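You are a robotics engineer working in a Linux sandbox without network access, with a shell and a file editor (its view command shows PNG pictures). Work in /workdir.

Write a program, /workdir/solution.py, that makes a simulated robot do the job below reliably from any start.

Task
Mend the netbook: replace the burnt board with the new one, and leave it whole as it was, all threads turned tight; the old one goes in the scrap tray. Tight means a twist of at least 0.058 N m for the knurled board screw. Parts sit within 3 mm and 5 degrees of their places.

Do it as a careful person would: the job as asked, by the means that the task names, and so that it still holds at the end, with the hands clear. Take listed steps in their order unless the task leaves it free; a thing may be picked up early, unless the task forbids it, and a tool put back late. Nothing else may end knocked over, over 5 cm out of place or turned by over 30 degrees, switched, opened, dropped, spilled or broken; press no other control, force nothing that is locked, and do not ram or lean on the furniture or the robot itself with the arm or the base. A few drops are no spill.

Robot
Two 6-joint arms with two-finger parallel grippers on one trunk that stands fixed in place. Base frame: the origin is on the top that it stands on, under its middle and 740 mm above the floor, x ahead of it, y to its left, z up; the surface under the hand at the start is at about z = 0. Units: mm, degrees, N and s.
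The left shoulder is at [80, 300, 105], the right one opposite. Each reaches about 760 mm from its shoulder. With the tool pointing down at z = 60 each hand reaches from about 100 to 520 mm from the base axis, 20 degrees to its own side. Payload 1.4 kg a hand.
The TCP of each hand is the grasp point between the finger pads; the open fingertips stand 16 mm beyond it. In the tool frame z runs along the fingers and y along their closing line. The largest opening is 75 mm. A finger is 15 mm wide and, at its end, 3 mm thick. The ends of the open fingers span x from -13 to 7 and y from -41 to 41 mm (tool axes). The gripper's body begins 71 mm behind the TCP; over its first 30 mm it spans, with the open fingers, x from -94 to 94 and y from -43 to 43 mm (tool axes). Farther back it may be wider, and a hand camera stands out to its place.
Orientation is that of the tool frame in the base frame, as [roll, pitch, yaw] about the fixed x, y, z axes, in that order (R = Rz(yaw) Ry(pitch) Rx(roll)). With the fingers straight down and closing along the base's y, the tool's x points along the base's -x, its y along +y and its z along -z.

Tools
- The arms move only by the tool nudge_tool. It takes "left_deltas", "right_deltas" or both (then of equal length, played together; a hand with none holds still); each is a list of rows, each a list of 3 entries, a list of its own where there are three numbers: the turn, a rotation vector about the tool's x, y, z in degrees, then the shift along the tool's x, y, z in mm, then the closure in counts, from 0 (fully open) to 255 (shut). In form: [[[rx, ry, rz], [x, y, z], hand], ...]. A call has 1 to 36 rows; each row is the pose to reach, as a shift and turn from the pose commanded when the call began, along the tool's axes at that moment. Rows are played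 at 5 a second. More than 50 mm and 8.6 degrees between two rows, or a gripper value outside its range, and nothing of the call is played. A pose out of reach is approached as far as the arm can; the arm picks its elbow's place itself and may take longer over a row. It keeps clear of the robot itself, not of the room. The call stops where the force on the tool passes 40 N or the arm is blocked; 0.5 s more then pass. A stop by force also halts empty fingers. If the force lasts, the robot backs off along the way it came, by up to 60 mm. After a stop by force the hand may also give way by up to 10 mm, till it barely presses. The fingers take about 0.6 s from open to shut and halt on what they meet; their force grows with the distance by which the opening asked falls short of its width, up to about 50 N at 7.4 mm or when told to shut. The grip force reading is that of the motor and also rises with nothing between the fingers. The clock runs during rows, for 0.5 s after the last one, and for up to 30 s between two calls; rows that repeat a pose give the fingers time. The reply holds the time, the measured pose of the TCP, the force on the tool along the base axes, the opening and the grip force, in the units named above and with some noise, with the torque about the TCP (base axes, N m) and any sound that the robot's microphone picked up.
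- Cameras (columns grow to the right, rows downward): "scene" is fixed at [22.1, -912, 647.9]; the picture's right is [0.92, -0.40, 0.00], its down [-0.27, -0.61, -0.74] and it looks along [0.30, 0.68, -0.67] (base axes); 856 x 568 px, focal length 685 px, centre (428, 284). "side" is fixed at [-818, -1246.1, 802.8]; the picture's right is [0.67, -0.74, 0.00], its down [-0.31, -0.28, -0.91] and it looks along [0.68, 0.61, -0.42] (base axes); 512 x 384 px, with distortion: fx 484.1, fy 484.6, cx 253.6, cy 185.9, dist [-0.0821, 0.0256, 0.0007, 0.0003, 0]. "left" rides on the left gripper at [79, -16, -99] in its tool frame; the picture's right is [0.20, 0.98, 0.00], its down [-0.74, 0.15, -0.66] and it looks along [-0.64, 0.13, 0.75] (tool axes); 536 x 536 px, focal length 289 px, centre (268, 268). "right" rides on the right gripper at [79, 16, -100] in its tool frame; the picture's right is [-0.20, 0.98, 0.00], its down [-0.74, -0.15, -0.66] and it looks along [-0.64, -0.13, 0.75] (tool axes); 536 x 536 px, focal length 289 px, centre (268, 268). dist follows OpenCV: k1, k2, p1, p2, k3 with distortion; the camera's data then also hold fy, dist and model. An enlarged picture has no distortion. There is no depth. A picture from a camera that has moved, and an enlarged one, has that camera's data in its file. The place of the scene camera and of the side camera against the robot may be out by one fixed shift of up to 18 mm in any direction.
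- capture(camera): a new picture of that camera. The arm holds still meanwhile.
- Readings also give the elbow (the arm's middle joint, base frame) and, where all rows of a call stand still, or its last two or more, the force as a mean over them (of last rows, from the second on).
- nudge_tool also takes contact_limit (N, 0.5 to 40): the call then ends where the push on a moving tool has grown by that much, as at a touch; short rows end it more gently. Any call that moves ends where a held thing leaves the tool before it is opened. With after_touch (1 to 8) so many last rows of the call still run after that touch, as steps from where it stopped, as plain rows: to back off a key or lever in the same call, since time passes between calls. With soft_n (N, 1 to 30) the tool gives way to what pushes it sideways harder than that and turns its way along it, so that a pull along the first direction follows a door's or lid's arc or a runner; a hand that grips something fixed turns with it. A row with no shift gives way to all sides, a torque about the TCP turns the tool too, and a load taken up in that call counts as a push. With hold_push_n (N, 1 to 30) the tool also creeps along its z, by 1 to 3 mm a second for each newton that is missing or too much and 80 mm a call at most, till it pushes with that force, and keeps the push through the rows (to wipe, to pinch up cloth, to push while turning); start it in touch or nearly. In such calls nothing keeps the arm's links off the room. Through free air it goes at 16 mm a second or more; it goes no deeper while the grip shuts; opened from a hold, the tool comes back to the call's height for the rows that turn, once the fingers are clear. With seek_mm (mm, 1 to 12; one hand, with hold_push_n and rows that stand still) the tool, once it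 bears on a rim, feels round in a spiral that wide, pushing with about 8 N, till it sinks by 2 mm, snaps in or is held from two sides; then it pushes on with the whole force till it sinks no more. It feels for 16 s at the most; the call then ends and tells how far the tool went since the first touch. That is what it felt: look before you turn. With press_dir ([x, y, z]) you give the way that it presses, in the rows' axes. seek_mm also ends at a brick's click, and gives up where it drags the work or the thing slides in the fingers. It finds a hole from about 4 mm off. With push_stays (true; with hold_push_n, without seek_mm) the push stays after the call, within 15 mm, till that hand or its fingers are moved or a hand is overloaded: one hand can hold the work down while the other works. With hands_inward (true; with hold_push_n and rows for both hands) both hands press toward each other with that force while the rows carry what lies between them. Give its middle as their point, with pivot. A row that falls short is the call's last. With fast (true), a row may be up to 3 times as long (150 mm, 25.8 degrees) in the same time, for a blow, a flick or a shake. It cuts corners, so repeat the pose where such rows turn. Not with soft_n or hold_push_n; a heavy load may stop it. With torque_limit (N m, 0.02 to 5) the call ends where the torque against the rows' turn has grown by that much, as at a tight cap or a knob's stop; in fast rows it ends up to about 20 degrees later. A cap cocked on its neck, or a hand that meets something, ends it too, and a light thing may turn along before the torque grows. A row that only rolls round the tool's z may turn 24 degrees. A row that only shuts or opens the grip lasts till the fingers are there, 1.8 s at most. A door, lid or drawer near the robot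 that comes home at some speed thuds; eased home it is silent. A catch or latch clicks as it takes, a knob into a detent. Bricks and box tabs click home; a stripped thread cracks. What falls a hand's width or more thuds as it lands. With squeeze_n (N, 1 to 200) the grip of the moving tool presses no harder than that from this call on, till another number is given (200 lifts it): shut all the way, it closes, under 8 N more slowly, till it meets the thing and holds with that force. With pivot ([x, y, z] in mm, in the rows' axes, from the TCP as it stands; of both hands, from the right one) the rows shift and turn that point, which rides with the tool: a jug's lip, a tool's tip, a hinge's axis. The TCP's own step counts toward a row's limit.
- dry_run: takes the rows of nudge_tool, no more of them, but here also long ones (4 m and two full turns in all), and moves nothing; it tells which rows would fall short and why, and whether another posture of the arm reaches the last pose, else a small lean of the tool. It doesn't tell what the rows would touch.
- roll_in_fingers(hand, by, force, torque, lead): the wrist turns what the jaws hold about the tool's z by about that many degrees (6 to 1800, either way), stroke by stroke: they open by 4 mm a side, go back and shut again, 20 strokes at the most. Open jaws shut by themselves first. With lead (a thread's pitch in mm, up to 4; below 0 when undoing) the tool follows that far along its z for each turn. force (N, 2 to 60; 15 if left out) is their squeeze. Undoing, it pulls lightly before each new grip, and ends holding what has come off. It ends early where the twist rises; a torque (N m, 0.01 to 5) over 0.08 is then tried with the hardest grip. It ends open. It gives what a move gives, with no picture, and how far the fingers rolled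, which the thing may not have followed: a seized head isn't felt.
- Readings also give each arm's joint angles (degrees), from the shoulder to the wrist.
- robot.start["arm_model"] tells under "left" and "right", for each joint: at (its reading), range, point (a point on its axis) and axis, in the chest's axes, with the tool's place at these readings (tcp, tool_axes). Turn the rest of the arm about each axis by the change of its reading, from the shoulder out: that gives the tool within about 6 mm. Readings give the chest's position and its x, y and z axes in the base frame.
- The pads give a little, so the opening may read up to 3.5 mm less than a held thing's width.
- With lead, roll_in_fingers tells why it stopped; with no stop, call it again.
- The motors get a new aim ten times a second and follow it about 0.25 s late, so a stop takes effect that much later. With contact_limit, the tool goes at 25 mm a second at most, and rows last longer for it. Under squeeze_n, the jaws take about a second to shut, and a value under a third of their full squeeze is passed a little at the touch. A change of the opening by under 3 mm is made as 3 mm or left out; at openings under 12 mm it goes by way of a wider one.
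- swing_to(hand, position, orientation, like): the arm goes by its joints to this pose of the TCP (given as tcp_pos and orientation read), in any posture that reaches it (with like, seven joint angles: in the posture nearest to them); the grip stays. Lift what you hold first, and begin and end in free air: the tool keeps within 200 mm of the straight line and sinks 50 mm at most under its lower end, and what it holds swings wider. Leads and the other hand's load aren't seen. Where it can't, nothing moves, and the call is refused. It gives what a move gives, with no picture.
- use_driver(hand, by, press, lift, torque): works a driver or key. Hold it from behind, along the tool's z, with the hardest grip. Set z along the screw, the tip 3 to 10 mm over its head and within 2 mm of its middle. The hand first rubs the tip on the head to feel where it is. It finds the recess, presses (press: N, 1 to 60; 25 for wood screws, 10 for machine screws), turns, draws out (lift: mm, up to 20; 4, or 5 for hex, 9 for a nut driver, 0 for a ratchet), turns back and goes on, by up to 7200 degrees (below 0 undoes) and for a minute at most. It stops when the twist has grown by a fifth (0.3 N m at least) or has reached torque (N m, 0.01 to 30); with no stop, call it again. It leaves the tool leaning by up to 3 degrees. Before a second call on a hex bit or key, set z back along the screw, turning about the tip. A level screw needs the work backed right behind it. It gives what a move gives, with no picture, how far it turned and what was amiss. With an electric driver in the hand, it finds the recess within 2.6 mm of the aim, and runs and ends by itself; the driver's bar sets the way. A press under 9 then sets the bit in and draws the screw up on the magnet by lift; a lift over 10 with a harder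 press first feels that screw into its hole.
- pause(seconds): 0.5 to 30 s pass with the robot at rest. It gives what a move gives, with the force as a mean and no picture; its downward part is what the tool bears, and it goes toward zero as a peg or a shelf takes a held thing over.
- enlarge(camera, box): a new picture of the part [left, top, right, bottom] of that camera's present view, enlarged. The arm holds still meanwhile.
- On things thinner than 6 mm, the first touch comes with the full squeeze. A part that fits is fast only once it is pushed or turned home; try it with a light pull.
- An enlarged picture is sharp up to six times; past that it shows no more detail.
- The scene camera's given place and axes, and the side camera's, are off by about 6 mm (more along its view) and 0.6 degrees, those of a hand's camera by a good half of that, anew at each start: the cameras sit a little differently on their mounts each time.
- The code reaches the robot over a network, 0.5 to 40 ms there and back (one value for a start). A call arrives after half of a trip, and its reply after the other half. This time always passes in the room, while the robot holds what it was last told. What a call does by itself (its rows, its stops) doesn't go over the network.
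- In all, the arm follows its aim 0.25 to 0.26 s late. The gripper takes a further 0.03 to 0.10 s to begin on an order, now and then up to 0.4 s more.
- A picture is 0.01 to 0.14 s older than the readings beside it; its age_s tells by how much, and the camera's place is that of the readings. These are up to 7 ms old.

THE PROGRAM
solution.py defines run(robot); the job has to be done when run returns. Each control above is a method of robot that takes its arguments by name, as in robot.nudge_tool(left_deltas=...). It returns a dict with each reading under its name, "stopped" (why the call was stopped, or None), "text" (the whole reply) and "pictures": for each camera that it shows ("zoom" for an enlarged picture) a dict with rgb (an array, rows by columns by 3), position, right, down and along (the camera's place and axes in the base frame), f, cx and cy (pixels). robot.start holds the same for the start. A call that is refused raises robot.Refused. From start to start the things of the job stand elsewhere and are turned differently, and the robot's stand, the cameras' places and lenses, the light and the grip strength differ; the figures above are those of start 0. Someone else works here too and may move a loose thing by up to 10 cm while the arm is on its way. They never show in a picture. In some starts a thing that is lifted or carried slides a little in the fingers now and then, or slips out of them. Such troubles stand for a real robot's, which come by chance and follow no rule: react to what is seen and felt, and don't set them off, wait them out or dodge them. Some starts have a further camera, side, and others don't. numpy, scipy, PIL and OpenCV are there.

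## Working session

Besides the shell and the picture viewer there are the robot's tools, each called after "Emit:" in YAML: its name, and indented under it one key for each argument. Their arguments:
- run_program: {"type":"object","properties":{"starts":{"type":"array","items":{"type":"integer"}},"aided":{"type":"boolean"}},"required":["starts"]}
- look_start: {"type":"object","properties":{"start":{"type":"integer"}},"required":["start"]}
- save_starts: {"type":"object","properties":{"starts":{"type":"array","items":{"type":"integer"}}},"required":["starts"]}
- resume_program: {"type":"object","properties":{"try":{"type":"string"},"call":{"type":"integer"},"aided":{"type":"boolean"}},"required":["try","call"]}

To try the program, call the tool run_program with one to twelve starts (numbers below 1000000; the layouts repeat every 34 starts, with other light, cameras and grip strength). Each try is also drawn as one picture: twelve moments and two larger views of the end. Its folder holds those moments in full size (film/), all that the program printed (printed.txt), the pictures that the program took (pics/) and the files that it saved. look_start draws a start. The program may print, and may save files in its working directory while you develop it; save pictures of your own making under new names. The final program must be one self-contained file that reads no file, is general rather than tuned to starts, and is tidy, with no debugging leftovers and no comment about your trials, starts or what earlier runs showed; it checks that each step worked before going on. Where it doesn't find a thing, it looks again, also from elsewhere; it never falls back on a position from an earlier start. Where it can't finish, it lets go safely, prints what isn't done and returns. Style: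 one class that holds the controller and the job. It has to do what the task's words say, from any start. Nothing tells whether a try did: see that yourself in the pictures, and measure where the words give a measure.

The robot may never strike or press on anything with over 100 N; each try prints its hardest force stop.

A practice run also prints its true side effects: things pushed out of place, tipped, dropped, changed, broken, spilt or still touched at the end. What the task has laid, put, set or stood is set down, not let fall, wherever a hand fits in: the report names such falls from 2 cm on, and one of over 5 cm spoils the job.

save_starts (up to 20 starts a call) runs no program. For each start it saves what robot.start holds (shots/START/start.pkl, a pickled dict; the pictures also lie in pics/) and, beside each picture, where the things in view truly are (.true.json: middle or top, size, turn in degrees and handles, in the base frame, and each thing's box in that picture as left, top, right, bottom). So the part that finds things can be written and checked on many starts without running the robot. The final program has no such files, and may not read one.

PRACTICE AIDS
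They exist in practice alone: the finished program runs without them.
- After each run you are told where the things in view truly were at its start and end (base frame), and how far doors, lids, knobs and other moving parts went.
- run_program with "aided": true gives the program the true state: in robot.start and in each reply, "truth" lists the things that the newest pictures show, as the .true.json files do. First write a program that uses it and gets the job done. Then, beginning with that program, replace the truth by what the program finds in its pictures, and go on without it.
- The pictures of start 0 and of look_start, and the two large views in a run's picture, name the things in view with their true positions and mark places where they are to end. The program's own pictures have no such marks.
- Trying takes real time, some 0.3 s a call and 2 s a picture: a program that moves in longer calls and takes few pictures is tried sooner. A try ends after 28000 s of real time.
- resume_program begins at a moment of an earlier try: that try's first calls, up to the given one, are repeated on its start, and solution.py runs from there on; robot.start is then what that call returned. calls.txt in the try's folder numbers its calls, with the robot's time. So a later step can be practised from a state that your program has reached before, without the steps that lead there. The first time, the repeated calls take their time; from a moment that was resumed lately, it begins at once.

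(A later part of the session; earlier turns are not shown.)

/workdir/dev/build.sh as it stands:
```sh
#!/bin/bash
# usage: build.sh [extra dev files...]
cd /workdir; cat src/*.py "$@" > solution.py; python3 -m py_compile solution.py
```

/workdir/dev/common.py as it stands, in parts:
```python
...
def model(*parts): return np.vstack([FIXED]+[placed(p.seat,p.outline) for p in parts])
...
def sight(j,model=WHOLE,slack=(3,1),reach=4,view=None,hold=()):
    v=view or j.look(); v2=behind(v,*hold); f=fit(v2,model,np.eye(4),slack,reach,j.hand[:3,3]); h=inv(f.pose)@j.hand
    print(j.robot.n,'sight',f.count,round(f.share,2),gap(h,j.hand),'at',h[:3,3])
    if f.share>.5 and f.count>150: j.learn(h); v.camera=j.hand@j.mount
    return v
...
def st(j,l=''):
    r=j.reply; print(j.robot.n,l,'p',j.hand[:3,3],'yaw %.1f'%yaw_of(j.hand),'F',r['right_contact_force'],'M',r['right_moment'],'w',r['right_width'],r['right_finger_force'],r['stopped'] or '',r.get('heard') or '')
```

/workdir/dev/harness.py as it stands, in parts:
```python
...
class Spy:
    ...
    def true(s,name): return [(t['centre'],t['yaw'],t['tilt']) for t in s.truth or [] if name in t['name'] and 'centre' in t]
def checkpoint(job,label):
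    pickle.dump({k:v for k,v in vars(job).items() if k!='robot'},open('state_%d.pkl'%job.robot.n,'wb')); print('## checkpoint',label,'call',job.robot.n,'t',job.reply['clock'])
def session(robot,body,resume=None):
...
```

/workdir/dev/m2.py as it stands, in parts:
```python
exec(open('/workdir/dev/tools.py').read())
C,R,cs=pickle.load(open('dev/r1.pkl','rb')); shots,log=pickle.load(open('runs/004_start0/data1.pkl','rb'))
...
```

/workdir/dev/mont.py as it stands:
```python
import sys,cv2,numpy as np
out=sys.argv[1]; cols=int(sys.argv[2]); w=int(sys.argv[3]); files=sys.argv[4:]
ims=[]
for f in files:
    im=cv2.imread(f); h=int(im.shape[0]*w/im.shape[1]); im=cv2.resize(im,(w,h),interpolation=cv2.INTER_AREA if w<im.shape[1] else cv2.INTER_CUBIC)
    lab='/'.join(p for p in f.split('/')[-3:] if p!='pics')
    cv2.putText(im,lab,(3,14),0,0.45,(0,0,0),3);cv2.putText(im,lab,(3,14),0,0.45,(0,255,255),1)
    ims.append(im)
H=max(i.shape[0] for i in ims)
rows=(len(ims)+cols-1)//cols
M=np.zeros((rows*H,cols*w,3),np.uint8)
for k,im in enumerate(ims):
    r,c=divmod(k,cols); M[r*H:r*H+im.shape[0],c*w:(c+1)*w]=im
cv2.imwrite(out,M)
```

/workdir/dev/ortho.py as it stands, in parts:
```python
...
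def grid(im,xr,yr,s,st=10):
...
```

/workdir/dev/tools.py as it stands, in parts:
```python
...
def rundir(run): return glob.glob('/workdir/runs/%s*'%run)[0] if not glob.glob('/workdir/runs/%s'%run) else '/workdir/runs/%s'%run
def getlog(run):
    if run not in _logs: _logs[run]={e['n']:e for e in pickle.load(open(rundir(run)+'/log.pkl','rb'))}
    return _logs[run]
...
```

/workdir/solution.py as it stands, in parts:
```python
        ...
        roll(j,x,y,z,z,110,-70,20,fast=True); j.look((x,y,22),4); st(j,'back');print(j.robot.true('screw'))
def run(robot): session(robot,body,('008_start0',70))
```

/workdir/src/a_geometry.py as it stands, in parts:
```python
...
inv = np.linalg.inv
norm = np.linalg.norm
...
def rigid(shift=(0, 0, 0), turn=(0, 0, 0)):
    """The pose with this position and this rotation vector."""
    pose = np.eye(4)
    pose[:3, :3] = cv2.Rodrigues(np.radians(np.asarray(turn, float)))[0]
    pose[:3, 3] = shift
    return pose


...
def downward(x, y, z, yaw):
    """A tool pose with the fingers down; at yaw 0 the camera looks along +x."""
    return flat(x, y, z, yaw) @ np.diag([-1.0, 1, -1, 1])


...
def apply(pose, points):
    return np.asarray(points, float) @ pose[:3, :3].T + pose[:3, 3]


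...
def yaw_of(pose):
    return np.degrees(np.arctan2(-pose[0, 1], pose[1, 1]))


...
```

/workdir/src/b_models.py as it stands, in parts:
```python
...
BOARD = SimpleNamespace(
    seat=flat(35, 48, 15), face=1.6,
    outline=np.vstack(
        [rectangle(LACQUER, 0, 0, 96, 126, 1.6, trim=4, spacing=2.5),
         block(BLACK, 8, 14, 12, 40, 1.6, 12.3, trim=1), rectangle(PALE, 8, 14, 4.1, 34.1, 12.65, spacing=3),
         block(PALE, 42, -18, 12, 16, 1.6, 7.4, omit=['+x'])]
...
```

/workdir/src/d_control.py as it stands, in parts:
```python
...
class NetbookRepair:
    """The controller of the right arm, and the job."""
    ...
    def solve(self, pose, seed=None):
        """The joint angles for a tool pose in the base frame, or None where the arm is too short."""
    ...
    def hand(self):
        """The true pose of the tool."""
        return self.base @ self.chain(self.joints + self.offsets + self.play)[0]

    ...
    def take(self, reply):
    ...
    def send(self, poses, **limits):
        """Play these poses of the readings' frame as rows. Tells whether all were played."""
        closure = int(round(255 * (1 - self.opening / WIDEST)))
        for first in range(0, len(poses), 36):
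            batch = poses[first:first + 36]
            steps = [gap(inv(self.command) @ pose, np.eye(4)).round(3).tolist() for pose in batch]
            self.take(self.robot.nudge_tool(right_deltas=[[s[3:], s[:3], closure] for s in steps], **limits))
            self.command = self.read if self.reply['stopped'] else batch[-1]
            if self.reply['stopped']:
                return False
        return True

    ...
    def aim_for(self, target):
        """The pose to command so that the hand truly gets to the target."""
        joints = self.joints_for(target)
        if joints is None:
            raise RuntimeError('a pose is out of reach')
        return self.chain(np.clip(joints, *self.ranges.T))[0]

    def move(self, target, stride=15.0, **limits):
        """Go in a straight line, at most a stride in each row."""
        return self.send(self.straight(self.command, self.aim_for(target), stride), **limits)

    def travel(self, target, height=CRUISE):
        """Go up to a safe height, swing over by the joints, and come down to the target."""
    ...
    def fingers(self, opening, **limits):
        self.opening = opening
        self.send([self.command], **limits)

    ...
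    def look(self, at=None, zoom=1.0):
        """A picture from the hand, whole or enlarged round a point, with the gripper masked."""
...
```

```bash
cd /workdir; cat runs/009_start0/printed.txt | sed 's/\[(\[403[^)]*), //; s/, (\[336.0, -272.*//' | head -44; cd runs/009_start0/v; python3 /workdir/dev/mont.py /workdir/view/m1.jpg 6 300 $(ls | sort -V | tail -16)
```

```text
72 sight 209 0.69 [-0.62  0.55  0.14  0.18 -0.11  0.35] at [ 5.77 98.91 33.7 ]
[{'name': 'knurled board screw', 'centre': [403.0, -167.0, 19.0], 'size': [10.0, 10.0, 18.0], 'yaw': -90.0, 'tilt': 0, 'foot_top_z': [11.0, 28.0]}]
73 grip p [ 5.47 98.62 34.49] yaw -69.9 F [-1.8, -0.1, 0.2] M [0.0, -0.02, 0.0] w 8.0 31.6  
74 roll p [ 6.11 99.47 34.27] yaw -10.8 F [-5.7, -2.2, 0.9] M [-0.1, 0.0, -0.07] w 8.0 31.4  
75 roll p [  5.65 100.65  34.89] yaw 49.4 F [3.4, 2.4, 4.7] M [0.04, 0.04, -0.03] w 8.0 31.6  
76 roll p [  5.61 100.28  34.9 ] yaw 109.2 F [2.4, 3.0, 4.2] M [-0.16, 0.06, -0.07] w 8.0 31.3  
77 pull p [  5.51 100.08  35.37] yaw 109.2 F [3.8, 2.9, 0.5] M [-0.04, 0.02, -0.04] w 8.0 31.1  
([336.0, -168.0, 20.0], 90.0, 0)
82 back p [ 5.57 98.4  33.96] yaw -69.7 F [0.5, 1.3, -0.2] M [-0.04, 0.0, 0.08] w 18.2 0.1  
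([336.0, -168.0, 20.0], 90.0, 0)
83 grip p [ 5.95 98.17 34.43] yaw -70.3 F [3.9, 1.6, 1.5] M [-0.09, 0.0, 0.0] w 8.4 19.7  
84 roll p [ 6.14 99.82 34.37] yaw -10.7 F [-5.5, -2.8, 0.6] M [-0.05, -0.07, -0.06] w 8.4 19.4  
85 roll p [  6.04 100.87  34.52] yaw 49.2 F [-0.9, -0.2, 1.9] M [-0.03, 0.08, -0.04] w 8.4 19.6  
86 roll p [  5.39 100.89  35.27] yaw 109.3 F [3.4, 4.3, 1.8] M [0.06, 0.04, -0.07] w 8.4 20.0  
87 pull p [  5.38 100.79  35.27] yaw 109.3 F [0.8, 0.8, 0.8] M [0.09, 0.0, -0.02] w 8.4 19.4  
([336.0, -167.0, 20.0], -89.0, 0)
92 back p [ 6.36 98.41 34.28] yaw -70.0 F [1.1, 1.1, 1.3] M [0.03, 0.07, 0.06] w 18.5 0.0  
([336.0, -168.0, 20.0], -89.0, 0)
93 grip p [ 6.05 98.23 34.25] yaw -70.0 F [-2.6, -0.9, 0.5] M [0.1, -0.1, -0.01] w 8.4 18.3  
94 roll p [ 6.34 99.6  34.24] yaw -10.8 F [-2.7, -1.4, 0.5] M [0.0, -0.01, -0.05] w 8.4 18.4  
95 roll p [  5.92 100.78  34.77] yaw 49.0 F [-0.4, 0.7, 0.7] M [0.01, 0.06, -0.1] w 8.4 17.7  
96 roll p [  5.2  100.97  34.81] yaw 109.3 F [3.2, 3.7, 2.0] M [0.02, -0.04, -0.08] w 8.4 18.3  
97 pull p [  5.39 100.49  34.71] yaw 109.3 F [-0.2, 1.2, -0.7] M [-0.01, -0.05, -0.01] w 8.4 17.3  
([336.0, -168.0, 20.0], 91.0, 0)
102 back p [ 5.47 98.49 34.52] yaw -69.9 F [4.8, 1.6, -0.1] M [-0.04, 0.04, 0.06] w 18.5 0.1  
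([336.0, -168.0, 20.0], 91.0, 0)
103 grip p [ 5.78 98.48 34.65] yaw -70.0 F [-1.3, 0.1, -0.5] M [-0.03, -0.01, 0.03] w 8.4 18.5  
104 roll p [  6.04 100.02  34.98] yaw -10.7 F [1.6, 1.0, -0.2] M [-0.07, 0.05, -0.04] w 8.4 18.3  
105 roll p [ 5.73 99.99 35.12] yaw 49.2 F [-5.7, -3.8, -0.5] M [0.08, -0.07, -0.05] w 8.4 18.1  
106 roll p [  5.22 100.96  35.29] yaw 109.1 F [4.2, 3.4, 3.3] M [0.08, 0.05, -0.1] w 8.4 18.2  
107 pull p [  5.31 100.67  35.31] yaw 109.1 F [0.3, 0.3, -0.2] M [0.02, 0.03, -0.08] w 8.4 18.3  
([336.0, -168.0, 20.0], -89.0, 0)
112 back p [ 5.85 97.35 34.63] yaw -70.0 F [5.5, 2.6, -0.2] M [0.0, 0.02, 0.06] w 18.5 0.0  
([336.0, -168.0, 20.0], -89.0, 0)
113 grip p [ 6.15 97.36 35.15] yaw -70.0 F [0.4, 1.7, 0.4] M [-0.04, 0.04, 0.0] w 8.4 18.2  
114 roll p [ 7.01 99.36 35.52] yaw -11.1 F [-2.0, 1.0, -0.1] M [0.0, 0.06, -0.07] w 8.4 17.6  
115 roll p [  6.42 100.98  35.67] yaw 49.1 F [2.8, 3.1, 1.4] M [-0.04, 0.07, -0.1] w 8.4 18.1  
116 roll p [  5.58 100.99  35.44] yaw 109.1 F [2.8, 3.3, 6.5] M [-0.03, 0.02, -0.07] w 8.4 18.6  
117 pull p [  5.58 100.99  35.74] yaw 109.1 F [1.0, 1.9, 0.5] M [-0.05, 0.02, -0.06] w 8.4 18.2  
([336.0, -167.0, 21.0], 91.0, 0)
122 back p [ 6.06 97.93 34.49] yaw -69.8 F [5.3, 1.1, 0.0] M [-0.05, 0.03, 0.08] w 18.5 0.0  
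([336.0, -168.0, 21.0], 91.0, 0)
123 grip p [ 5.66 98.3  34.63] yaw -70.0 F [-6.3, -1.9, 0.6] M [0.17, -0.17, 0.02] w 8.0 35.2  
124 roll p [ 6.85 99.8  34.49] yaw -10.6 F [-4.8, -3.1, -0.2] M [0.17, 0.03, -0.07] w 8.0 35.8  
```

View /workdir/view/m1.jpg

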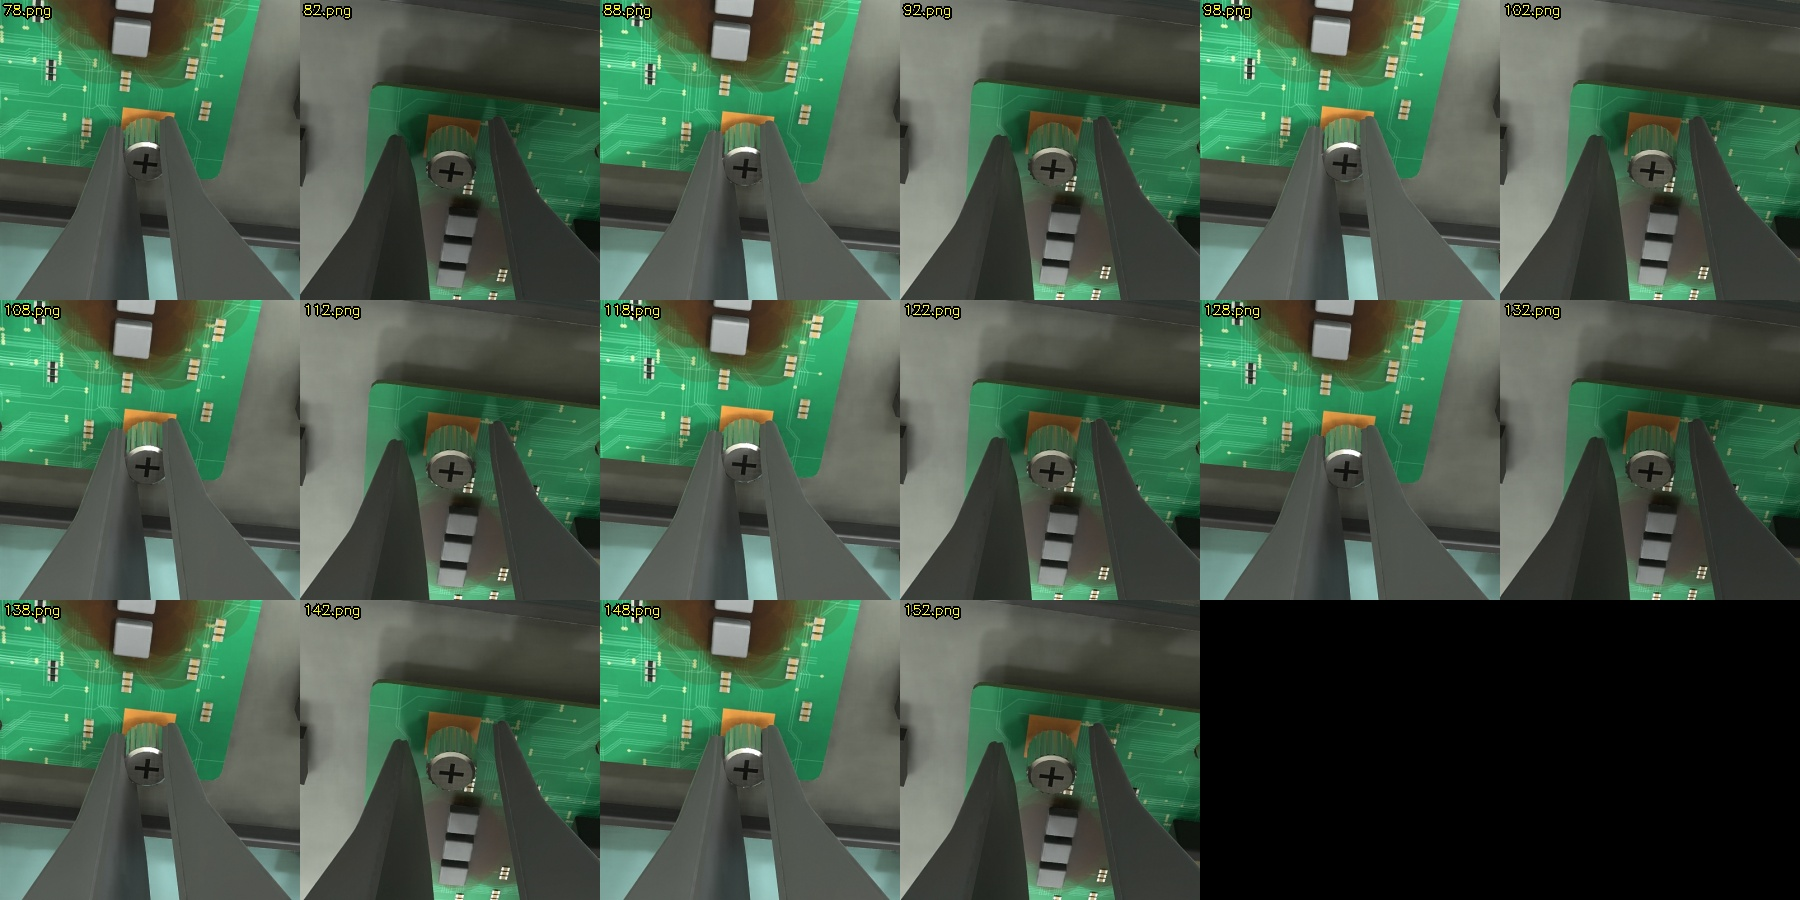

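```bash
cd /workdir; cat >> dev/common.py <<'EOF'
def G(x,y,z,yaw): return downward(x,y,z,yaw)@rigid((-0.5,0,0))
def roll(j,x,y,z0,z1,a,b,step=8,**k):
    n=int(abs(b-a)/step)+1
    return j.send([j.aim_for(G(x,y,z,w)) for z,w in zip(np.linspace(z0,z1,n+1),np.linspace(a,b,n+1))],**k)
def scr(j,x,y):
    p=apply(inv(j.base),(x,y,0)); return min(j.robot.true('screw') or [([0,0,0],)],key=lambda t:norm(np.array(t[0])-p))
EOF
cat > dev/x3.py <<'EOF'
def body(j):
    x,y,z=5,100,36
    for k in range(8):
        j.fingers(0,squeeze_n=20)
        roll(j,x,y,z,z+.25,-70,110); z+=.25; st(j,'roll')
        j.move(G(x,y,z+3,110),stride=1); st(j,'pull'); j.look((x,y,22),4); print(scr(j,x,y))
        if j.hand[2,3]>z+1.8 and j.reply['right_contact_force'][2]>-4:
            checkpoint(j,'maybe free')
            ok=j.move(G(x,y,z+12,110),stride=2,contact_limit=6); st(j,'pull more'); j.look((x,y,22),4); print(scr(j,x,y))
            if ok: break
        j.move(G(x,y,z,110),stride=2)
        j.fingers(18); 
        roll(j,x,y,z,z,110,-70,20,fast=True)
    j.travel(downward(5,100,60,0)); j.look(apply(j.hand,(0,0,12)),6); sight(j,model(BOARD)); print(scr(j,x,y))
    j.travel(downward(-20,230,70,20)); j.look(apply(j.hand,(0,0,12)),6); j.look()
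    j.travel(downward(-100,230,50,20)); j.look(apply(j.hand,(0,0,12)),6); j.look()
def run(robot): session(robot,body,('009_start0',152))
EOF
dev/build.sh dev/harness.py dev/common.py dev/x3.py; tail -3 runs/009_start0/calls.txt | cut -c1-200
```

```text
150 191.6 s nudge_tool
151 194.3 s nudge_tool
152 194.3 s enlarge
```

Emit:
resume_program:
  try: "009_start0"
  call: 152
  aided: true

```text
start 0: the program ran to its end; ended at 301 s after 65 calls; force stops 0; side effects: none; picture: runs/010_start0/film.png
truly, at the start (base frame, mm): new board middle [408.0, 28.0, 16.0], turned -103.0 degrees; knurled board screw middle [403.0, -167.0, 19.0], turned -90.0 degrees; knurled board screw middle [336.0, -167.0, 19.0], turned -90.0 degrees; knurled board screw middle [336.0, -272.0, 19.0], turned -90.0 degrees; netbook cooler middle [382.0, -303.0, 20.0], turned -90.0 degrees; netbook battery middle [289.0, -257.0, 18.0], turned -90.0 degrees; burnt board middle [366.0, -219.0, 21.0], turned -90.0 degrees; scrap top [354.0, -526.0, 4.0], turned -112.0 degrees; red power plug middle [292.0, 223.0, 6.0], turned 180.0 degrees; netbook leaflet middle [595.0, -293.0, 133.0], turned -94.0 degrees; yellow network plug middle [327.0, 167.0, 7.0], turned 180.0 degrees; wiring chart middle [603.0, 375.0, 133.0], turned -90.0 degrees; black power plug middle [222.0, 218.0, 6.0], turned 180.0 degrees; green data plug middle [257.0, 163.0, 5.0], turned 180.0 degrees; scrap tray middle [354.0, -526.0, 13.0], turned -112.0 degrees; blue data plug middle [187.0, 173.0, 5.0], turned 180.0 degrees
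truly, at the end (base frame, mm): new board middle [408.0, 28.0, 16.0], turned -103.0 degrees; knurled board screw middle [403.0, -168.0, 19.0], turned -90.0 degrees; knurled board screw middle [336.0, -168.0, 22.0], turned -87.0 degrees; knurled board screw middle [336.0, -272.0, 19.0], turned -90.0 degrees; netbook cooler middle [214.0, -124.0, 16.0], turned -79.0 degrees; netbook battery middle [140.0, -506.0, 8.0], turned -150.0 degrees; burnt board middle [366.0, -219.0, 21.0], turned -90.0 degrees; scrap top [354.0, -526.0, 4.0], turned -112.0 degrees; foam pad middle [395.0, -2.0, 5.0], turned -79.0 degrees; red power plug middle [292.0, 223.0, 6.0], turned 180.0 degrees; yellow network plug middle [327.0, 167.0, 7.0], turned 180.0 degrees; green data plug middle [257.0, 163.0, 5.0], turned 180.0 degrees; wiring chart middle [603.0, 375.0, 133.0], turned -90.0 degrees; blue data plug middle [187.0, 173.0, 5.0], turned 180.0 degrees; black power plug middle [222.0, 218.0, 6.0], turned 180.0 degrees; netbook leaflet middle [595.0, -293.0, 133.0], turned -94.0 degrees
154 roll p [  5.43 100.77  36.  ] yaw 109.2 F [4.0, 4.0, 3.1] M [-0.08, 0.04, -0.12] w 8.4 18.8  
155 pull p [  5.32 100.58  36.35] yaw 109.5 F [2.9, 2.9, -0.1] M [-0.05, -0.02, -0.04] w 8.4 17.7  
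([336.0, -168.0, 22.0], 92.0, 0)
161 roll p [  5.42 100.77  36.04] yaw 109.3 F [4.3, 2.8, 2.9] M [-0.02, 0.13, -0.06] w 8.4 18.1  
162 pull p [  5.32 100.77  36.35] yaw 109.4 F [-2.7, -2.0, -0.6] M [0.02, -0.1, -0.01] w 8.4 17.9  
([336.0, -168.0, 22.0], -88.0, 0)
168 roll p [  5.42 100.78  36.63] yaw 108.9 F [3.0, 4.2, 3.4] M [0.02, 0.03, -0.07] w 8.4 18.6  
169 pull p [  5.31 100.68  36.99] yaw 109.1 F [3.7, 3.0, -0.9] M [0.01, -0.03, -0.04] w 8.4 18.5  
([336.0, -167.0, 22.0], 91.0, 0)
175 roll p [  5.51 100.68  36.4 ] yaw 109.2 F [3.4, 3.6, 1.6] M [0.01, 0.02, -0.05] w 8.4 18.7  
176 pull p [  5.33 100.48  38.29] yaw 109.2 F [-0.6, 0.2, -0.1] M [0.04, -0.06, -0.05] w 8.4 18.4  
([336.0, -168.0, 24.0], -88.0, 0)
182 roll p [  5.8  100.2   35.96] yaw 109.1 F [3.0, 4.1, 1.4] M [-0.08, 0.01, -0.07] w 8.4 18.3  
183 pull p [  5.24 100.57  37.67] yaw 109.3 F [0.4, 0.6, 0.2] M [0.02, 0.01, -0.04] w 8.4 18.0  
([336.0, -168.0, 24.0], 91.0, 1)
189 roll p [  5.41 101.08  37.01] yaw 109.1 F [3.0, 2.2, 2.6] M [0.02, -0.02, -0.06] w 8.4 17.9  
190 pull p [  5.23 101.36  38.57] yaw 109.2 F [2.1, 1.5, 0.1] M [0.07, 0.05, -0.02] w 8.4 18.1  
([336.0, -168.0, 24.0], -86.0, 1)
196 roll p [  5.63 100.29  36.42] yaw 109.4 F [2.7, 1.9, 2.6] M [0.04, 0.04, -0.07] w 8.4 18.8  
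197 pull p [  5.25 100.86  37.62] yaw 109.5 F [2.1, 0.7, -0.3] M [0.08, 0.01, -0.04] w 8.4 18.3  
([336.0, -168.0, 23.0], 94.0, 1)
203 roll p [  5.5  100.58  36.63] yaw 109.1 F [3.7, 2.9, 2.1] M [-0.05, 0.06, -0.05] w 8.4 18.0  
204 pull p [  5.12 100.18  38.73] yaw 109.1 F [0.8, 0.9, 0.1] M [0.0, 0.0, -0.08] w 8.4 18.5  
([336.0, -168.0, 24.0], -87.0, 1)
211 sight 327 0.77 [ 0.75 -1.02 -0.58 -0.47 -0.12 -0.14] at [ 5.68 98.26 60.19]
([336.0, -168.0, 22.0], -87.0, 0)
## checkpoint end call 217 t 300.7
real time 150
```

```bash
cd /workdir; cat > dev/x3.py <<'EOF'
def body(j):
    x,y,z=5,100,36
    j.travel(G(x,y,50,120)); sight(j,model(BOARD)); j.move(G(x,y,z,120)); 
    for k in range(3):
        r=j.robot.pause(seconds=1); print(r['right_moment'],r['right_contact_force'])
    print(r['text'])
    for k in range(9):
        t=j.reply['clock']
        j.fingers(0,squeeze_n=15)
        roll(j,x,y,z-2,z-2.3,120,-85,16,fast=True); z-=.3; st(j,'roll'); 
        j.fingers(18); 
        roll(j,x,y,z,z,-85,120,24,fast=True); st(j,'back'); j.look((x,y,22),4); print(scr(j,x,y),j.reply['clock']-t)
def run(robot): session(robot,body,('010_start0',217))
EOF
dev/build.sh dev/harness.py dev/common.py dev/x3.py
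```

```text
(no output)
```

Emit:
resume_program:
  try: "010_start0"
  call: 217
  aided: true

```text
start 0: the program ran to its end; ended at 384 s after 51 calls; force stops 0; side effects: nb board burnt is still touched; picture: runs/011_start0/film.png
truly, at the start (base frame, mm): new board middle [408.0, 28.0, 16.0], turned -103.0 degrees; knurled board screw middle [403.0, -167.0, 19.0], turned -90.0 degrees; knurled board screw middle [336.0, -167.0, 19.0], turned -90.0 degrees; knurled board screw middle [336.0, -272.0, 19.0], turned -90.0 degrees; netbook cooler middle [382.0, -303.0, 20.0], turned -90.0 degrees; netbook battery middle [289.0, -257.0, 18.0], turned -90.0 degrees; burnt board middle [366.0, -219.0, 21.0], turned -90.0 degrees; scrap top [354.0, -526.0, 4.0], turned -112.0 degrees; red power plug middle [292.0, 223.0, 6.0], turned 180.0 degrees; netbook leaflet middle [595.0, -293.0, 133.0], turned -94.0 degrees; yellow network plug middle [327.0, 167.0, 7.0], turned 180.0 degrees; wiring chart middle [603.0, 375.0, 133.0], turned -90.0 degrees; black power plug middle [222.0, 218.0, 6.0], turned 180.0 degrees; green data plug middle [257.0, 163.0, 5.0], turned 180.0 degrees; scrap tray middle [354.0, -526.0, 13.0], turned -112.0 degrees; blue data plug middle [187.0, 173.0, 5.0], turned 180.0 degrees
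truly, at the end (base frame, mm): new board middle [408.0, 28.0, 16.0], turned -103.0 degrees; knurled board screw middle [403.0, -167.0, 19.0], turned -90.0 degrees; knurled board screw middle [336.0, -167.0, 20.0], turned -121.0 degrees; knurled board screw middle [336.0, -272.0, 19.0], turned -90.0 degrees; netbook cooler middle [214.0, -124.0, 16.0], turned -79.0 degrees; netbook battery middle [140.0, -506.0, 8.0], turned -150.0 degrees; burnt board middle [366.0, -220.0, 21.0], turned -90.0 degrees; scrap top [354.0, -526.0, 4.0], turned -112.0 degrees; foam pad middle [395.0, -2.0, 5.0], turned -79.0 degrees; red power plug middle [292.0, 223.0, 6.0], turned 180.0 degrees; yellow network plug middle [327.0, 167.0, 7.0], turned 180.0 degrees; wiring chart middle [603.0, 375.0, 133.0], turned -90.0 degrees; black power plug middle [222.0, 218.0, 6.0], turned 180.0 degrees; green data plug middle [257.0, 163.0, 5.0], turned 180.0 degrees; blue data plug middle [187.0, 173.0, 5.0], turned 180.0 degrees; netbook leaflet middle [595.0, -293.0, 133.0], turned -94.0 degrees
dth: 18.5
right_finger_force: 0.1
right_joint angles: [35.0, 8.2, 0.0, 115.7, 52.4, 89.3, -83.0]
right_elbow: [106.9, -267.1, 366.0]
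chest position: [0.1, -0.2, 105.0]
chest axes: [[1.0, 0.0, 0.0], [0.0, 1.0, 0.0], [0.0, 0.0, 1.0]]
225 roll p [  5.16 101.33  33.8 ] yaw -85.0 F [4.7, 2.2, 2.6] M [-0.13, 0.18, 0.05] w 8.4 30.2  
227 back p [ 5.45 99.14 34.82] yaw 119.4 F [-2.7, -1.2, -1.5] M [0.0, -0.05, -0.04] w 18.2 0.1  
([336.0, -168.0, 22.0], 76.0, 0) 12.600000000000023
230 roll p [  5.15 102.44  33.2 ] yaw -84.9 F [-0.3, 2.3, 0.4] M [-0.05, -0.14, 0.08] w 8.4 30.2  
232 back p [ 5.24 99.33 34.42] yaw 119.2 F [1.7, -0.4, -0.1] M [0.05, 0.06, -0.06] w 18.5 0.0  
([336.0, -168.0, 22.0], -128.0, 0) 8.299999999999955
235 roll p [  4.87 102.2   33.06] yaw -84.8 F [-0.5, 2.8, 0.5] M [0.0, 0.02, 0.02] w 8.4 30.5  
237 back p [ 5.62 99.15 33.45] yaw 119.1 F [-0.2, -0.4, -3.0] M [0.02, -0.09, -0.1] w 18.5 0.0  
([336.0, -168.0, 22.0], 25.0, 0) 8.400000000000034
240 roll p [  5.06 102.19  32.54] yaw -84.8 F [2.3, 0.7, 1.8] M [0.02, -0.07, 0.07] w 8.4 30.1  
242 back p [ 5.44 98.85 33.26] yaw 119.1 F [0.1, -0.4, -1.3] M [0.02, -0.03, -0.06] w 18.2 0.0  
([336.0, -167.0, 21.0], 180.0, 0) 8.099999999999966
245 roll p [  4.97 102.18  32.27] yaw -84.9 F [5.9, 3.6, 0.5] M [-0.07, 0.17, 0.06] w 8.4 28.3  
247 back p [ 5.23 98.16 33.32] yaw 119.4 F [-4.2, -2.9, -1.4] M [-0.04, -0.04, -0.06] w 18.5 0.1  
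([336.0, -168.0, 21.0], -24.0, 0) 8.200000000000045
250 roll p [  5.17 102.66  32.03] yaw -84.7 F [-0.2, 0.0, 0.1] M [-0.02, -0.04, 0.06] w 8.4 28.6  
252 back p [ 5.35 99.43 32.76] yaw 119.2 F [2.8, 2.4, 0.7] M [0.02, 0.01, -0.06] w 18.5 0.2  
([336.0, -168.0, 21.0], 134.0, 0) 8.299999999999955
255 roll p [  5.25 101.8   31.73] yaw -84.8 F [4.3, 2.8, 1.7] M [-0.07, 0.06, 0.05] w 8.4 31.1  
257 back p [  4.58 100.18  32.56] yaw 119.5 F [4.2, 2.5, -0.2] M [0.02, 0.03, -0.03] w 18.5 0.2  
([336.0, -168.0, 20.0], -70.0, 0) 7.900000000000034
260 roll p [  4.86 101.88  31.13] yaw -84.8 F [6.3, 3.1, 0.7] M [-0.08, 0.09, 0.08] w 8.4 29.8  
262 back p [  5.36 100.01  32.86] yaw 119.3 F [-3.0, -1.9, -1.1] M [-0.02, -0.01, -0.01] w 18.5 0.0  
([336.0, -168.0, 20.0], 84.0, 0) 8.300000000000011
265 roll p [  5.16 101.52  31.18] yaw -84.8 F [2.9, 2.2, 3.2] M [-0.1, 0.07, 0.09] w 8.4 28.5  
267 back p [  4.6  100.56  31.85] yaw 119.4 F [3.4, 2.4, 1.9] M [0.03, 0.11, -0.05] w 18.5 0.9  
([336.0, -167.0, 20.0], -121.0, 0) 7.899999999999977
## checkpoint end call 268 t 383.5
real time 87
```

```bash
cd /workdir; head -22 runs/011_start0/printed.txt | grep -v left_
cat > dev/x3.py <<'EOF'
def mz(j,n=8):
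    rs=[j.robot.pause(seconds=.5) for _ in range(n)]
    return np.mean([r['right_moment'] for r in rs],0)[2].round(3),np.mean([r['right_contact_force'] for r in rs],0),[r['heard'] for r in rs if r.get('heard')]
def body(j):
    x,y,z=5,100,34.5
    j.move(G(x,y,z,120))
    for k,N in enumerate((18,18,5,8,12,18,25,35,50)):
        t=j.reply['clock']
        j.fingers(0,squeeze_n=N); st(j,'grip %d'%N)
        for a in (np.arange(120,-60,-60) if k==0 else np.arange(120,-60,-20) if k==1 else (120,90,60)):
            b=a-(60 if k==0 else 20 if k==1 else 30)
            roll(j,x,y,z,z,a,b); print('  ',b,'lag %.2f'%(yaw_of(j.read)-yaw_of(j.command)),j.reply['right_finger_force'],j.reply.get('heard'),mz(j,4),scr(j,x,y))
        j.fingers(18); 
        roll(j,x,y,z,z,b,120,24,fast=True); j.look((x,y,22),4); print(scr(j,x,y)); checkpoint(j,'')
def run(robot): session(robot,body,('011_start0',268))
EOF
sed -i 's/(18,18,5,8,12,18,25,35,50)/(18,4,6,9,12,18,25,35,50)/' dev/x3.py
dev/build.sh dev/harness.py dev/common.py dev/x3.py
```

```text
219 sight 340 0.84 [-0.59  1.09  0.18 -0.9  -0.31  0.09] at [  3.64 100.62  49.76]
[-0.04, -0.01, -0.03] [-0.4, 0.6, 0.7]
[-0.06, 0.03, -0.04] [-1.0, -0.4, 0.4]
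[-0.04, 0.01, -0.05] [-1.0, 1.0, 1.8]
clock: 310.0
right_tcp_pos: [333.4, -159.2, 39.0]
right_orientation: [-176.4, 1.2, -61.9]
right_contact_force: [-1.0, 1.0, 1.8]
right_mean force: [-0.48, 0.34, 1.39]
right_moment: [-0.04, 0.01, -0.05]
right_width: 18.5
right_finger_force: 0.1
right_joint angles: [35.0, 8.2, 0.0, 115.7, 52.4, 89.3, -83.0]
```

Emit:
resume_program:
  try: "011_start0"
  call: 268
  aided: true

```text
start 0: the program ran to its end; ended at 603 s after 202 calls; force stops 0; side effects: none; picture: runs/012_start0/film.png
truly, at the start (base frame, mm): new board middle [408.0, 28.0, 16.0], turned -103.0 degrees; knurled board screw middle [403.0, -167.0, 19.0], turned -90.0 degrees; knurled board screw middle [336.0, -167.0, 19.0], turned -90.0 degrees; knurled board screw middle [336.0, -272.0, 19.0], turned -90.0 degrees; netbook cooler middle [382.0, -303.0, 20.0], turned -90.0 degrees; netbook battery middle [289.0, -257.0, 18.0], turned -90.0 degrees; burnt board middle [366.0, -219.0, 21.0], turned -90.0 degrees; scrap top [354.0, -526.0, 4.0], turned -112.0 degrees; red power plug middle [292.0, 223.0, 6.0], turned 180.0 degrees; netbook leaflet middle [595.0, -293.0, 133.0], turned -94.0 degrees; yellow network plug middle [327.0, 167.0, 7.0], turned 180.0 degrees; wiring chart middle [603.0, 375.0, 133.0], turned -90.0 degrees; black power plug middle [222.0, 218.0, 6.0], turned 180.0 degrees; green data plug middle [257.0, 163.0, 5.0], turned 180.0 degrees; scrap tray middle [354.0, -526.0, 13.0], turned -112.0 degrees; blue data plug middle [187.0, 173.0, 5.0], turned 180.0 degrees
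truly, at the end (base frame, mm): new board middle [408.0, 28.0, 16.0], turned -103.0 degrees; knurled board screw middle [403.0, -167.0, 19.0], turned -90.0 degrees; knurled board screw middle [336.0, -167.0, 19.0], turned 175.0 degrees; knurled board screw middle [336.0, -271.0, 19.0], turned -90.0 degrees; netbook cooler middle [214.0, -124.0, 16.0], turned -79.0 degrees; netbook battery middle [140.0, -506.0, 8.0], turned -150.0 degrees; burnt board middle [366.0, -220.0, 21.0], turned -90.0 degrees; scrap top [354.0, -526.0, 4.0], turned -112.0 degrees; foam pad middle [395.0, -2.0, 5.0], turned -79.0 degrees; red power plug middle [292.0, 223.0, 6.0], turned 180.0 degrees; yellow network plug middle [327.0, 167.0, 7.0], turned 180.0 degrees; wiring chart middle [603.0, 375.0, 133.0], turned -90.0 degrees; black power plug middle [222.0, 218.0, 6.0], turned 180.0 degrees; green data plug middle [257.0, 163.0, 5.0], turned 180.0 degrees; blue data plug middle [187.0, 173.0, 5.0], turned 180.0 degrees; netbook leaflet middle [595.0, -293.0, 133.0], turned -94.0 degrees
1] w 8.4 29.6  
   90 lag 0.60 29.2 None (np.float64(0.105), array([-3.05, -1.6 , -0.05]), []) ([336.0, -167.0, 19.0], -129.0, 0)
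   60 lag 0.81 28.3 None (np.float64(0.062), array([-2.4 , -0.82, -0.22]), []) ([336.0, -167.0, 19.0], -138.0, 0)
   30 lag 0.69 28.7 None (np.float64(0.11), array([-1.33,  0.77,  0.17]), []) ([336.0, -168.0, 19.0], -148.0, 0)
([336.0, -168.0, 19.0], -148.0, 0)
## checkpoint  call 394 t 522.2
395 grip 18 p [ 5.35 99.72 33.05] yaw 119.4 F [-2.5, -2.7, 0.2] M [-0.01, -0.06, -0.04] w 8.4 30.0  
   90 lag 0.80 29.3 None (np.float64(0.088), array([0.95, 1.98, 0.47]), []) ([336.0, -167.0, 19.0], -149.0, 0)
   60 lag 0.93 29.8 None (np.float64(0.11), array([-1.9 ,  0.15, -0.13]), []) ([336.0, -168.0, 19.0], -150.0, 0)
   30 lag 0.69 29.0 None (np.float64(0.088), array([-1.18,  0.38, -0.2 ]), []) ([336.0, -168.0, 19.0], -151.0, 0)
([336.0, -167.0, 19.0], -151.0, 0)
## checkpoint  call 413 t 542.8
414 grip 25 p [ 5.16 99.71 33.  ] yaw 119.6 F [-1.4, -0.9, 0.4] M [-0.09, 0.04, -0.01] w 8.4 36.8  
   90 lag 1.28 35.5 None (np.float64(0.138), array([-1.25, -0.75,  0.15]), []) ([336.0, -167.0, 19.0], -158.0, 0)
   60 lag 1.02 35.9 None (np.float64(0.115), array([-4.65, -1.95,  0.23]), []) ([336.0, -168.0, 19.0], -159.0, 0)
   30 lag 0.68 36.2 None (np.float64(0.122), array([-2.27,  0.45,  0.05]), []) ([336.0, -168.0, 19.0], -161.0, 0)
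([336.0, -167.0, 19.0], -161.0, 0)
## checkpoint  call 432 t 562.7
433 grip 35 p [ 5.25 99.33 32.95] yaw 119.5 F [-5.2, -4.0, 0.8] M [0.04, 0.03, -0.03] w 8.4 35.3  
   90 lag 0.79 34.8 None (np.float64(0.13), array([-3.9 , -2.3 , -0.45]), []) ([336.0, -167.0, 19.0], -162.0, 0)
   60 lag 0.84 34.4 None (np.float64(0.107), array([-4.17, -1.17, -0.42]), []) ([336.0, -167.0, 19.0], -162.0, 0)
   30 lag 0.49 34.8 None (np.float64(0.135), array([-4.95, -0.7 ,  0.58]), []) ([336.0, -168.0, 19.0], -163.0, 0)
([336.0, -167.0, 19.0], -163.0, 0)
## checkpoint  call 451 t 582.9
452 grip 50 p [ 5.52 99.14 33.08] yaw 119.5 F [3.2, 3.4, -0.2] M [-0.08, 0.02, -0.05] w 8.0 49.7  
   90 lag 0.98 50.1 None (np.float64(0.103), array([-2.02, -1.4 , -0.25]), []) ([336.0, -167.0, 19.0], -173.0, 0)
   60 lag 1.63 50.3 None (np.float64(0.168), array([-4.4 , -1.27,  0.05]), []) ([336.0, -167.0, 19.0], 177.0, 0)
   30 lag 1.30 49.6 None (np.float64(0.148), array([-1.98,  0.35,  0.22]), []) ([336.0, -168.0, 19.0], 175.0, 0)
([336.0, -167.0, 19.0], 175.0, 0)
## checkpoint  call 470 t 603.0
## checkpoint end call 470 t 603.0
real time 225
```

```bash
cd /workdir; cat runs/012_start0/printed.txt | sed 's/np.float64//; s/array//' | head -45
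```

```text
270 grip 18 p [  4.97 100.09  32.93] yaw 119.4 F [-0.5, -0.5, 0.7] M [-0.06, 0.04, -0.02] w 8.4 29.2  
   60 lag 0.21 29.4 None ((0.058), ([-5.1 , -2.3 ,  0.25]), []) ([336.0, -168.0, 20.0], -180.0, 0)
   0 lag -0.13 29.4 None ((0.053), ([ 2.3 ,  2.65, -0.05]), []) ([336.0, -168.0, 20.0], 120.0, 0)
   -60 lag 0.10 28.9 None ((0.025), ([ 2.65,  3.55, -2.48]), []) ([336.0, -168.0, 20.0], 60.0, 0)
([336.0, -168.0, 20.0], 60.0, 0)
## checkpoint  call 288 t 407.8
289 grip 4 p [ 5.64 99.44 32.95] yaw 119.4 F [3.5, 2.9, 1.2] M [-0.19, 0.19, -0.08] w 8.0 44.2  
   100 lag -0.11 6.1 None ((0.025), ([-0.2 ,  0.02, -0.3 ]), []) ([336.0, -168.0, 20.0], 42.0, 0)
   80 lag 0.20 5.5 None ((0.052), ([-3.38, -1.55, -0.23]), []) ([336.0, -167.0, 20.0], 22.0, 0)
   60 lag 0.22 5.7 None ((0.053), ([-4.77, -1.7 , -0.35]), []) ([336.0, -168.0, 20.0], 3.0, 0)
   40 lag 0.26 6.1 None ((0.062), ([-4.77, -1.85,  0.05]), []) ([336.0, -168.0, 19.0], -16.0, 0)
   20 lag 0.08 6.2 None ((0.053), ([-1.98, -0.23, -0.35]), []) ([336.0, -167.0, 19.0], -35.0, 0)
   0 lag -0.03 5.8 None ((0.04), ([ 3.2 ,  3.17, -0.45]), []) ([336.0, -168.0, 19.0], -53.0, 0)
   -20 lag 0.14 6.1 None ((0.045), ([ 0.83,  1.92, -0.42]), []) ([336.0, -168.0, 19.0], -69.0, 0)
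   -40 lag 0.24 5.4 None ((0.03), ([-4.12,  0.33, -2.1 ]), []) ([336.0, -168.0, 19.0], -84.0, 0)
   -60 lag 0.29 6.0 None ((0.058), ([ 3.25,  2.12, -0.38]), []) ([336.0, -168.0, 19.0], -93.0, 0)
([336.0, -168.0, 19.0], -93.0, 0)
## checkpoint  call 337 t 460.5
338 grip 6 p [ 5.26 99.72 33.57] yaw 119.5 F [-0.5, -0.4, -0.4] M [-0.03, -0.07, 0.0] w 8.0 44.6  
   90 lag 0.38 8.0 None ((0.05), ([-3.77, -2.12,  0.1 ]), []) ([336.0, -167.0, 19.0], -99.0, 0)
   60 lag 0.33 7.7 None ((0.082), ([-4.78, -1.53, -0.28]), []) ([336.0, -168.0, 19.0], -99.0, 0)
   30 lag 0.07 7.7 None ((0.072), ([2.58, 2.6 , 1.15]), []) ([336.0, -168.0, 19.0], -100.0, 0)
([336.0, -167.0, 19.0], -100.0, 0)
## checkpoint  call 356 t 480.9
357 grip 9 p [ 5.27 99.71 32.86] yaw 119.5 F [-2.2, -2.0, 0.8] M [0.05, 0.0, -0.04] w 8.4 11.1  
   90 lag 0.18 12.1 None ((0.082), ([-4.05, -2.25,  0.12]), []) ([336.0, -167.0, 19.0], -106.0, 0)
   60 lag 0.01 12.1 None ((0.078), ([-4.35, -2.12, -0.  ]), []) ([336.0, -167.0, 19.0], -106.0, 0)
   30 lag 0.17 12.1 None ((0.082), ([ 0.3 ,  0.35, -0.18]), []) ([336.0, -168.0, 19.0], -107.0, 0)
([336.0, -167.0, 19.0], -107.0, 0)
## checkpoint  call 375 t 501.5
376 grip 12 p [ 5.55 99.63 33.17] yaw 119.6 F [3.0, 1.8, 1.7] M [-0.01, 0.09, 0.01] w 8.4 29.6  
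   90 lag 0.60 29.2 None ((0.105), ([-3.05, -1.6 , -0.05]), []) ([336.0, -167.0, 19.0], -129.0, 0)
   60 lag 0.81 28.3 None ((0.062), ([-2.4 , -0.82, -0.22]), []) ([336.0, -167.0, 19.0], -138.0, 0)
   30 lag 0.69 28.7 None ((0.11), ([-1.33,  0.77,  0.17]), []) ([336.0, -168.0, 19.0], -148.0, 0)
([336.0, -168.0, 19.0], -148.0, 0)
## checkpoint  call 394 t 522.2
395 grip 18 p [ 5.35 99.72 33.05] yaw 119.4 F [-2.5, -2.7, 0.2] M [-0.01, -0.06, -0.04] w 8.4 30.0  
   90 lag 0.80 29.3 None ((0.088), ([0.95, 1.98, 0.47]), []) ([336.0, -167.0, 19.0], -149.0, 0)
   60 lag 0.93 29.8 None ((0.11), ([-1.9 ,  0.15, -0.13]), []) ([336.0, -168.0, 19.0], -150.0, 0)
   30 lag 0.69 29.0 None ((0.088), ([-1.18,  0.38, -0.2 ]), []) ([336.0, -168.0, 19.0], -151.0, 0)
([336.0, -167.0, 19.0], -151.0, 0)
## checkpoint  call 413 t 542.8
414 grip 25 p [ 5.16 99.71 33.  ] yaw 119.6 F [-1.4, -0.9, 0.4] M [-0.09, 0.04, -0.01] w 8.4 36.8  
   90 lag 1.28 35.5 None ((0.138), ([-1.25, -0.75,  0.15]), []) ([336.0, -167.0, 19.0], -158.0, 0)
   60 lag 1.02 35.9 None ((0.115), ([-4.65, -1.95,  0.23]), []) ([336.0, -168.0, 19.0], -159.0, 0)
```

```bash
cd /workdir; cat > dev/lag.py <<'EOF'
exec(open('/workdir/dev/tools.py').read()); exec(open('/workdir/src/d_control.py').read())
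import matplotlib; matplotlib.use('Agg'); import matplotlib.pyplot as plt
fig,ax=plt.subplots(3,6,figsize=(20,10))
for r,(run,state) in enumerate((('007_start4',51),('008_start0',70),('005_start0',None))):
    f=sorted(glob.glob(rundir(run)+'/state_*.pkl'))
    if not f: continue
    j=NetbookRepair.__new__(NetbookRepair); vars(j).update(pickle.load(open(f[0],'rb')))
    prev=None; D=[]
    for n,e in getlog(run).items():
        if e['name']!='nudge_tool': continue
        rows=e['args']['right_deltas']; j.take(e['reply']); q=j.joints.copy()
        P=[e['cmd']]+[e['cmd']@rigid(w[1],w[0]) for w in rows]
        qc=j.solve(P[-1],q); qp=j.solve(P[-2],q)
        if not e['reply']['stopped'] and prev is not None:
            D.append(np.r_[qc-qp,qc-q,len(rows)])
            if len(rows)==1 and r<2: print(run,n,'dcmd',qc-qp,'dq',q-prev,'lag',qc-q)
        prev=q
    D=np.array(D)
    for k in range(6): ax[r,k].scatter(np.arcsinh(D[:,k]*5),D[:,6+k],c=D[:,12]>1); ax[r,k].grid()
plt.tight_layout(); plt.savefig('/workdir/view/m1.jpg',dpi=70)
EOF
python3 dev/lag.py 2>&1 | tail -30
```

```text
Traceback (most recent call last):
  File "/workdir/dev/lag.py", line 2, in <module>
    import matplotlib; matplotlib.use('Agg'); import matplotlib.pyplot as plt
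    ^^^^^^^^^^^^^^^^^
ModuleNotFoundError: No module named 'matplotlib'
```

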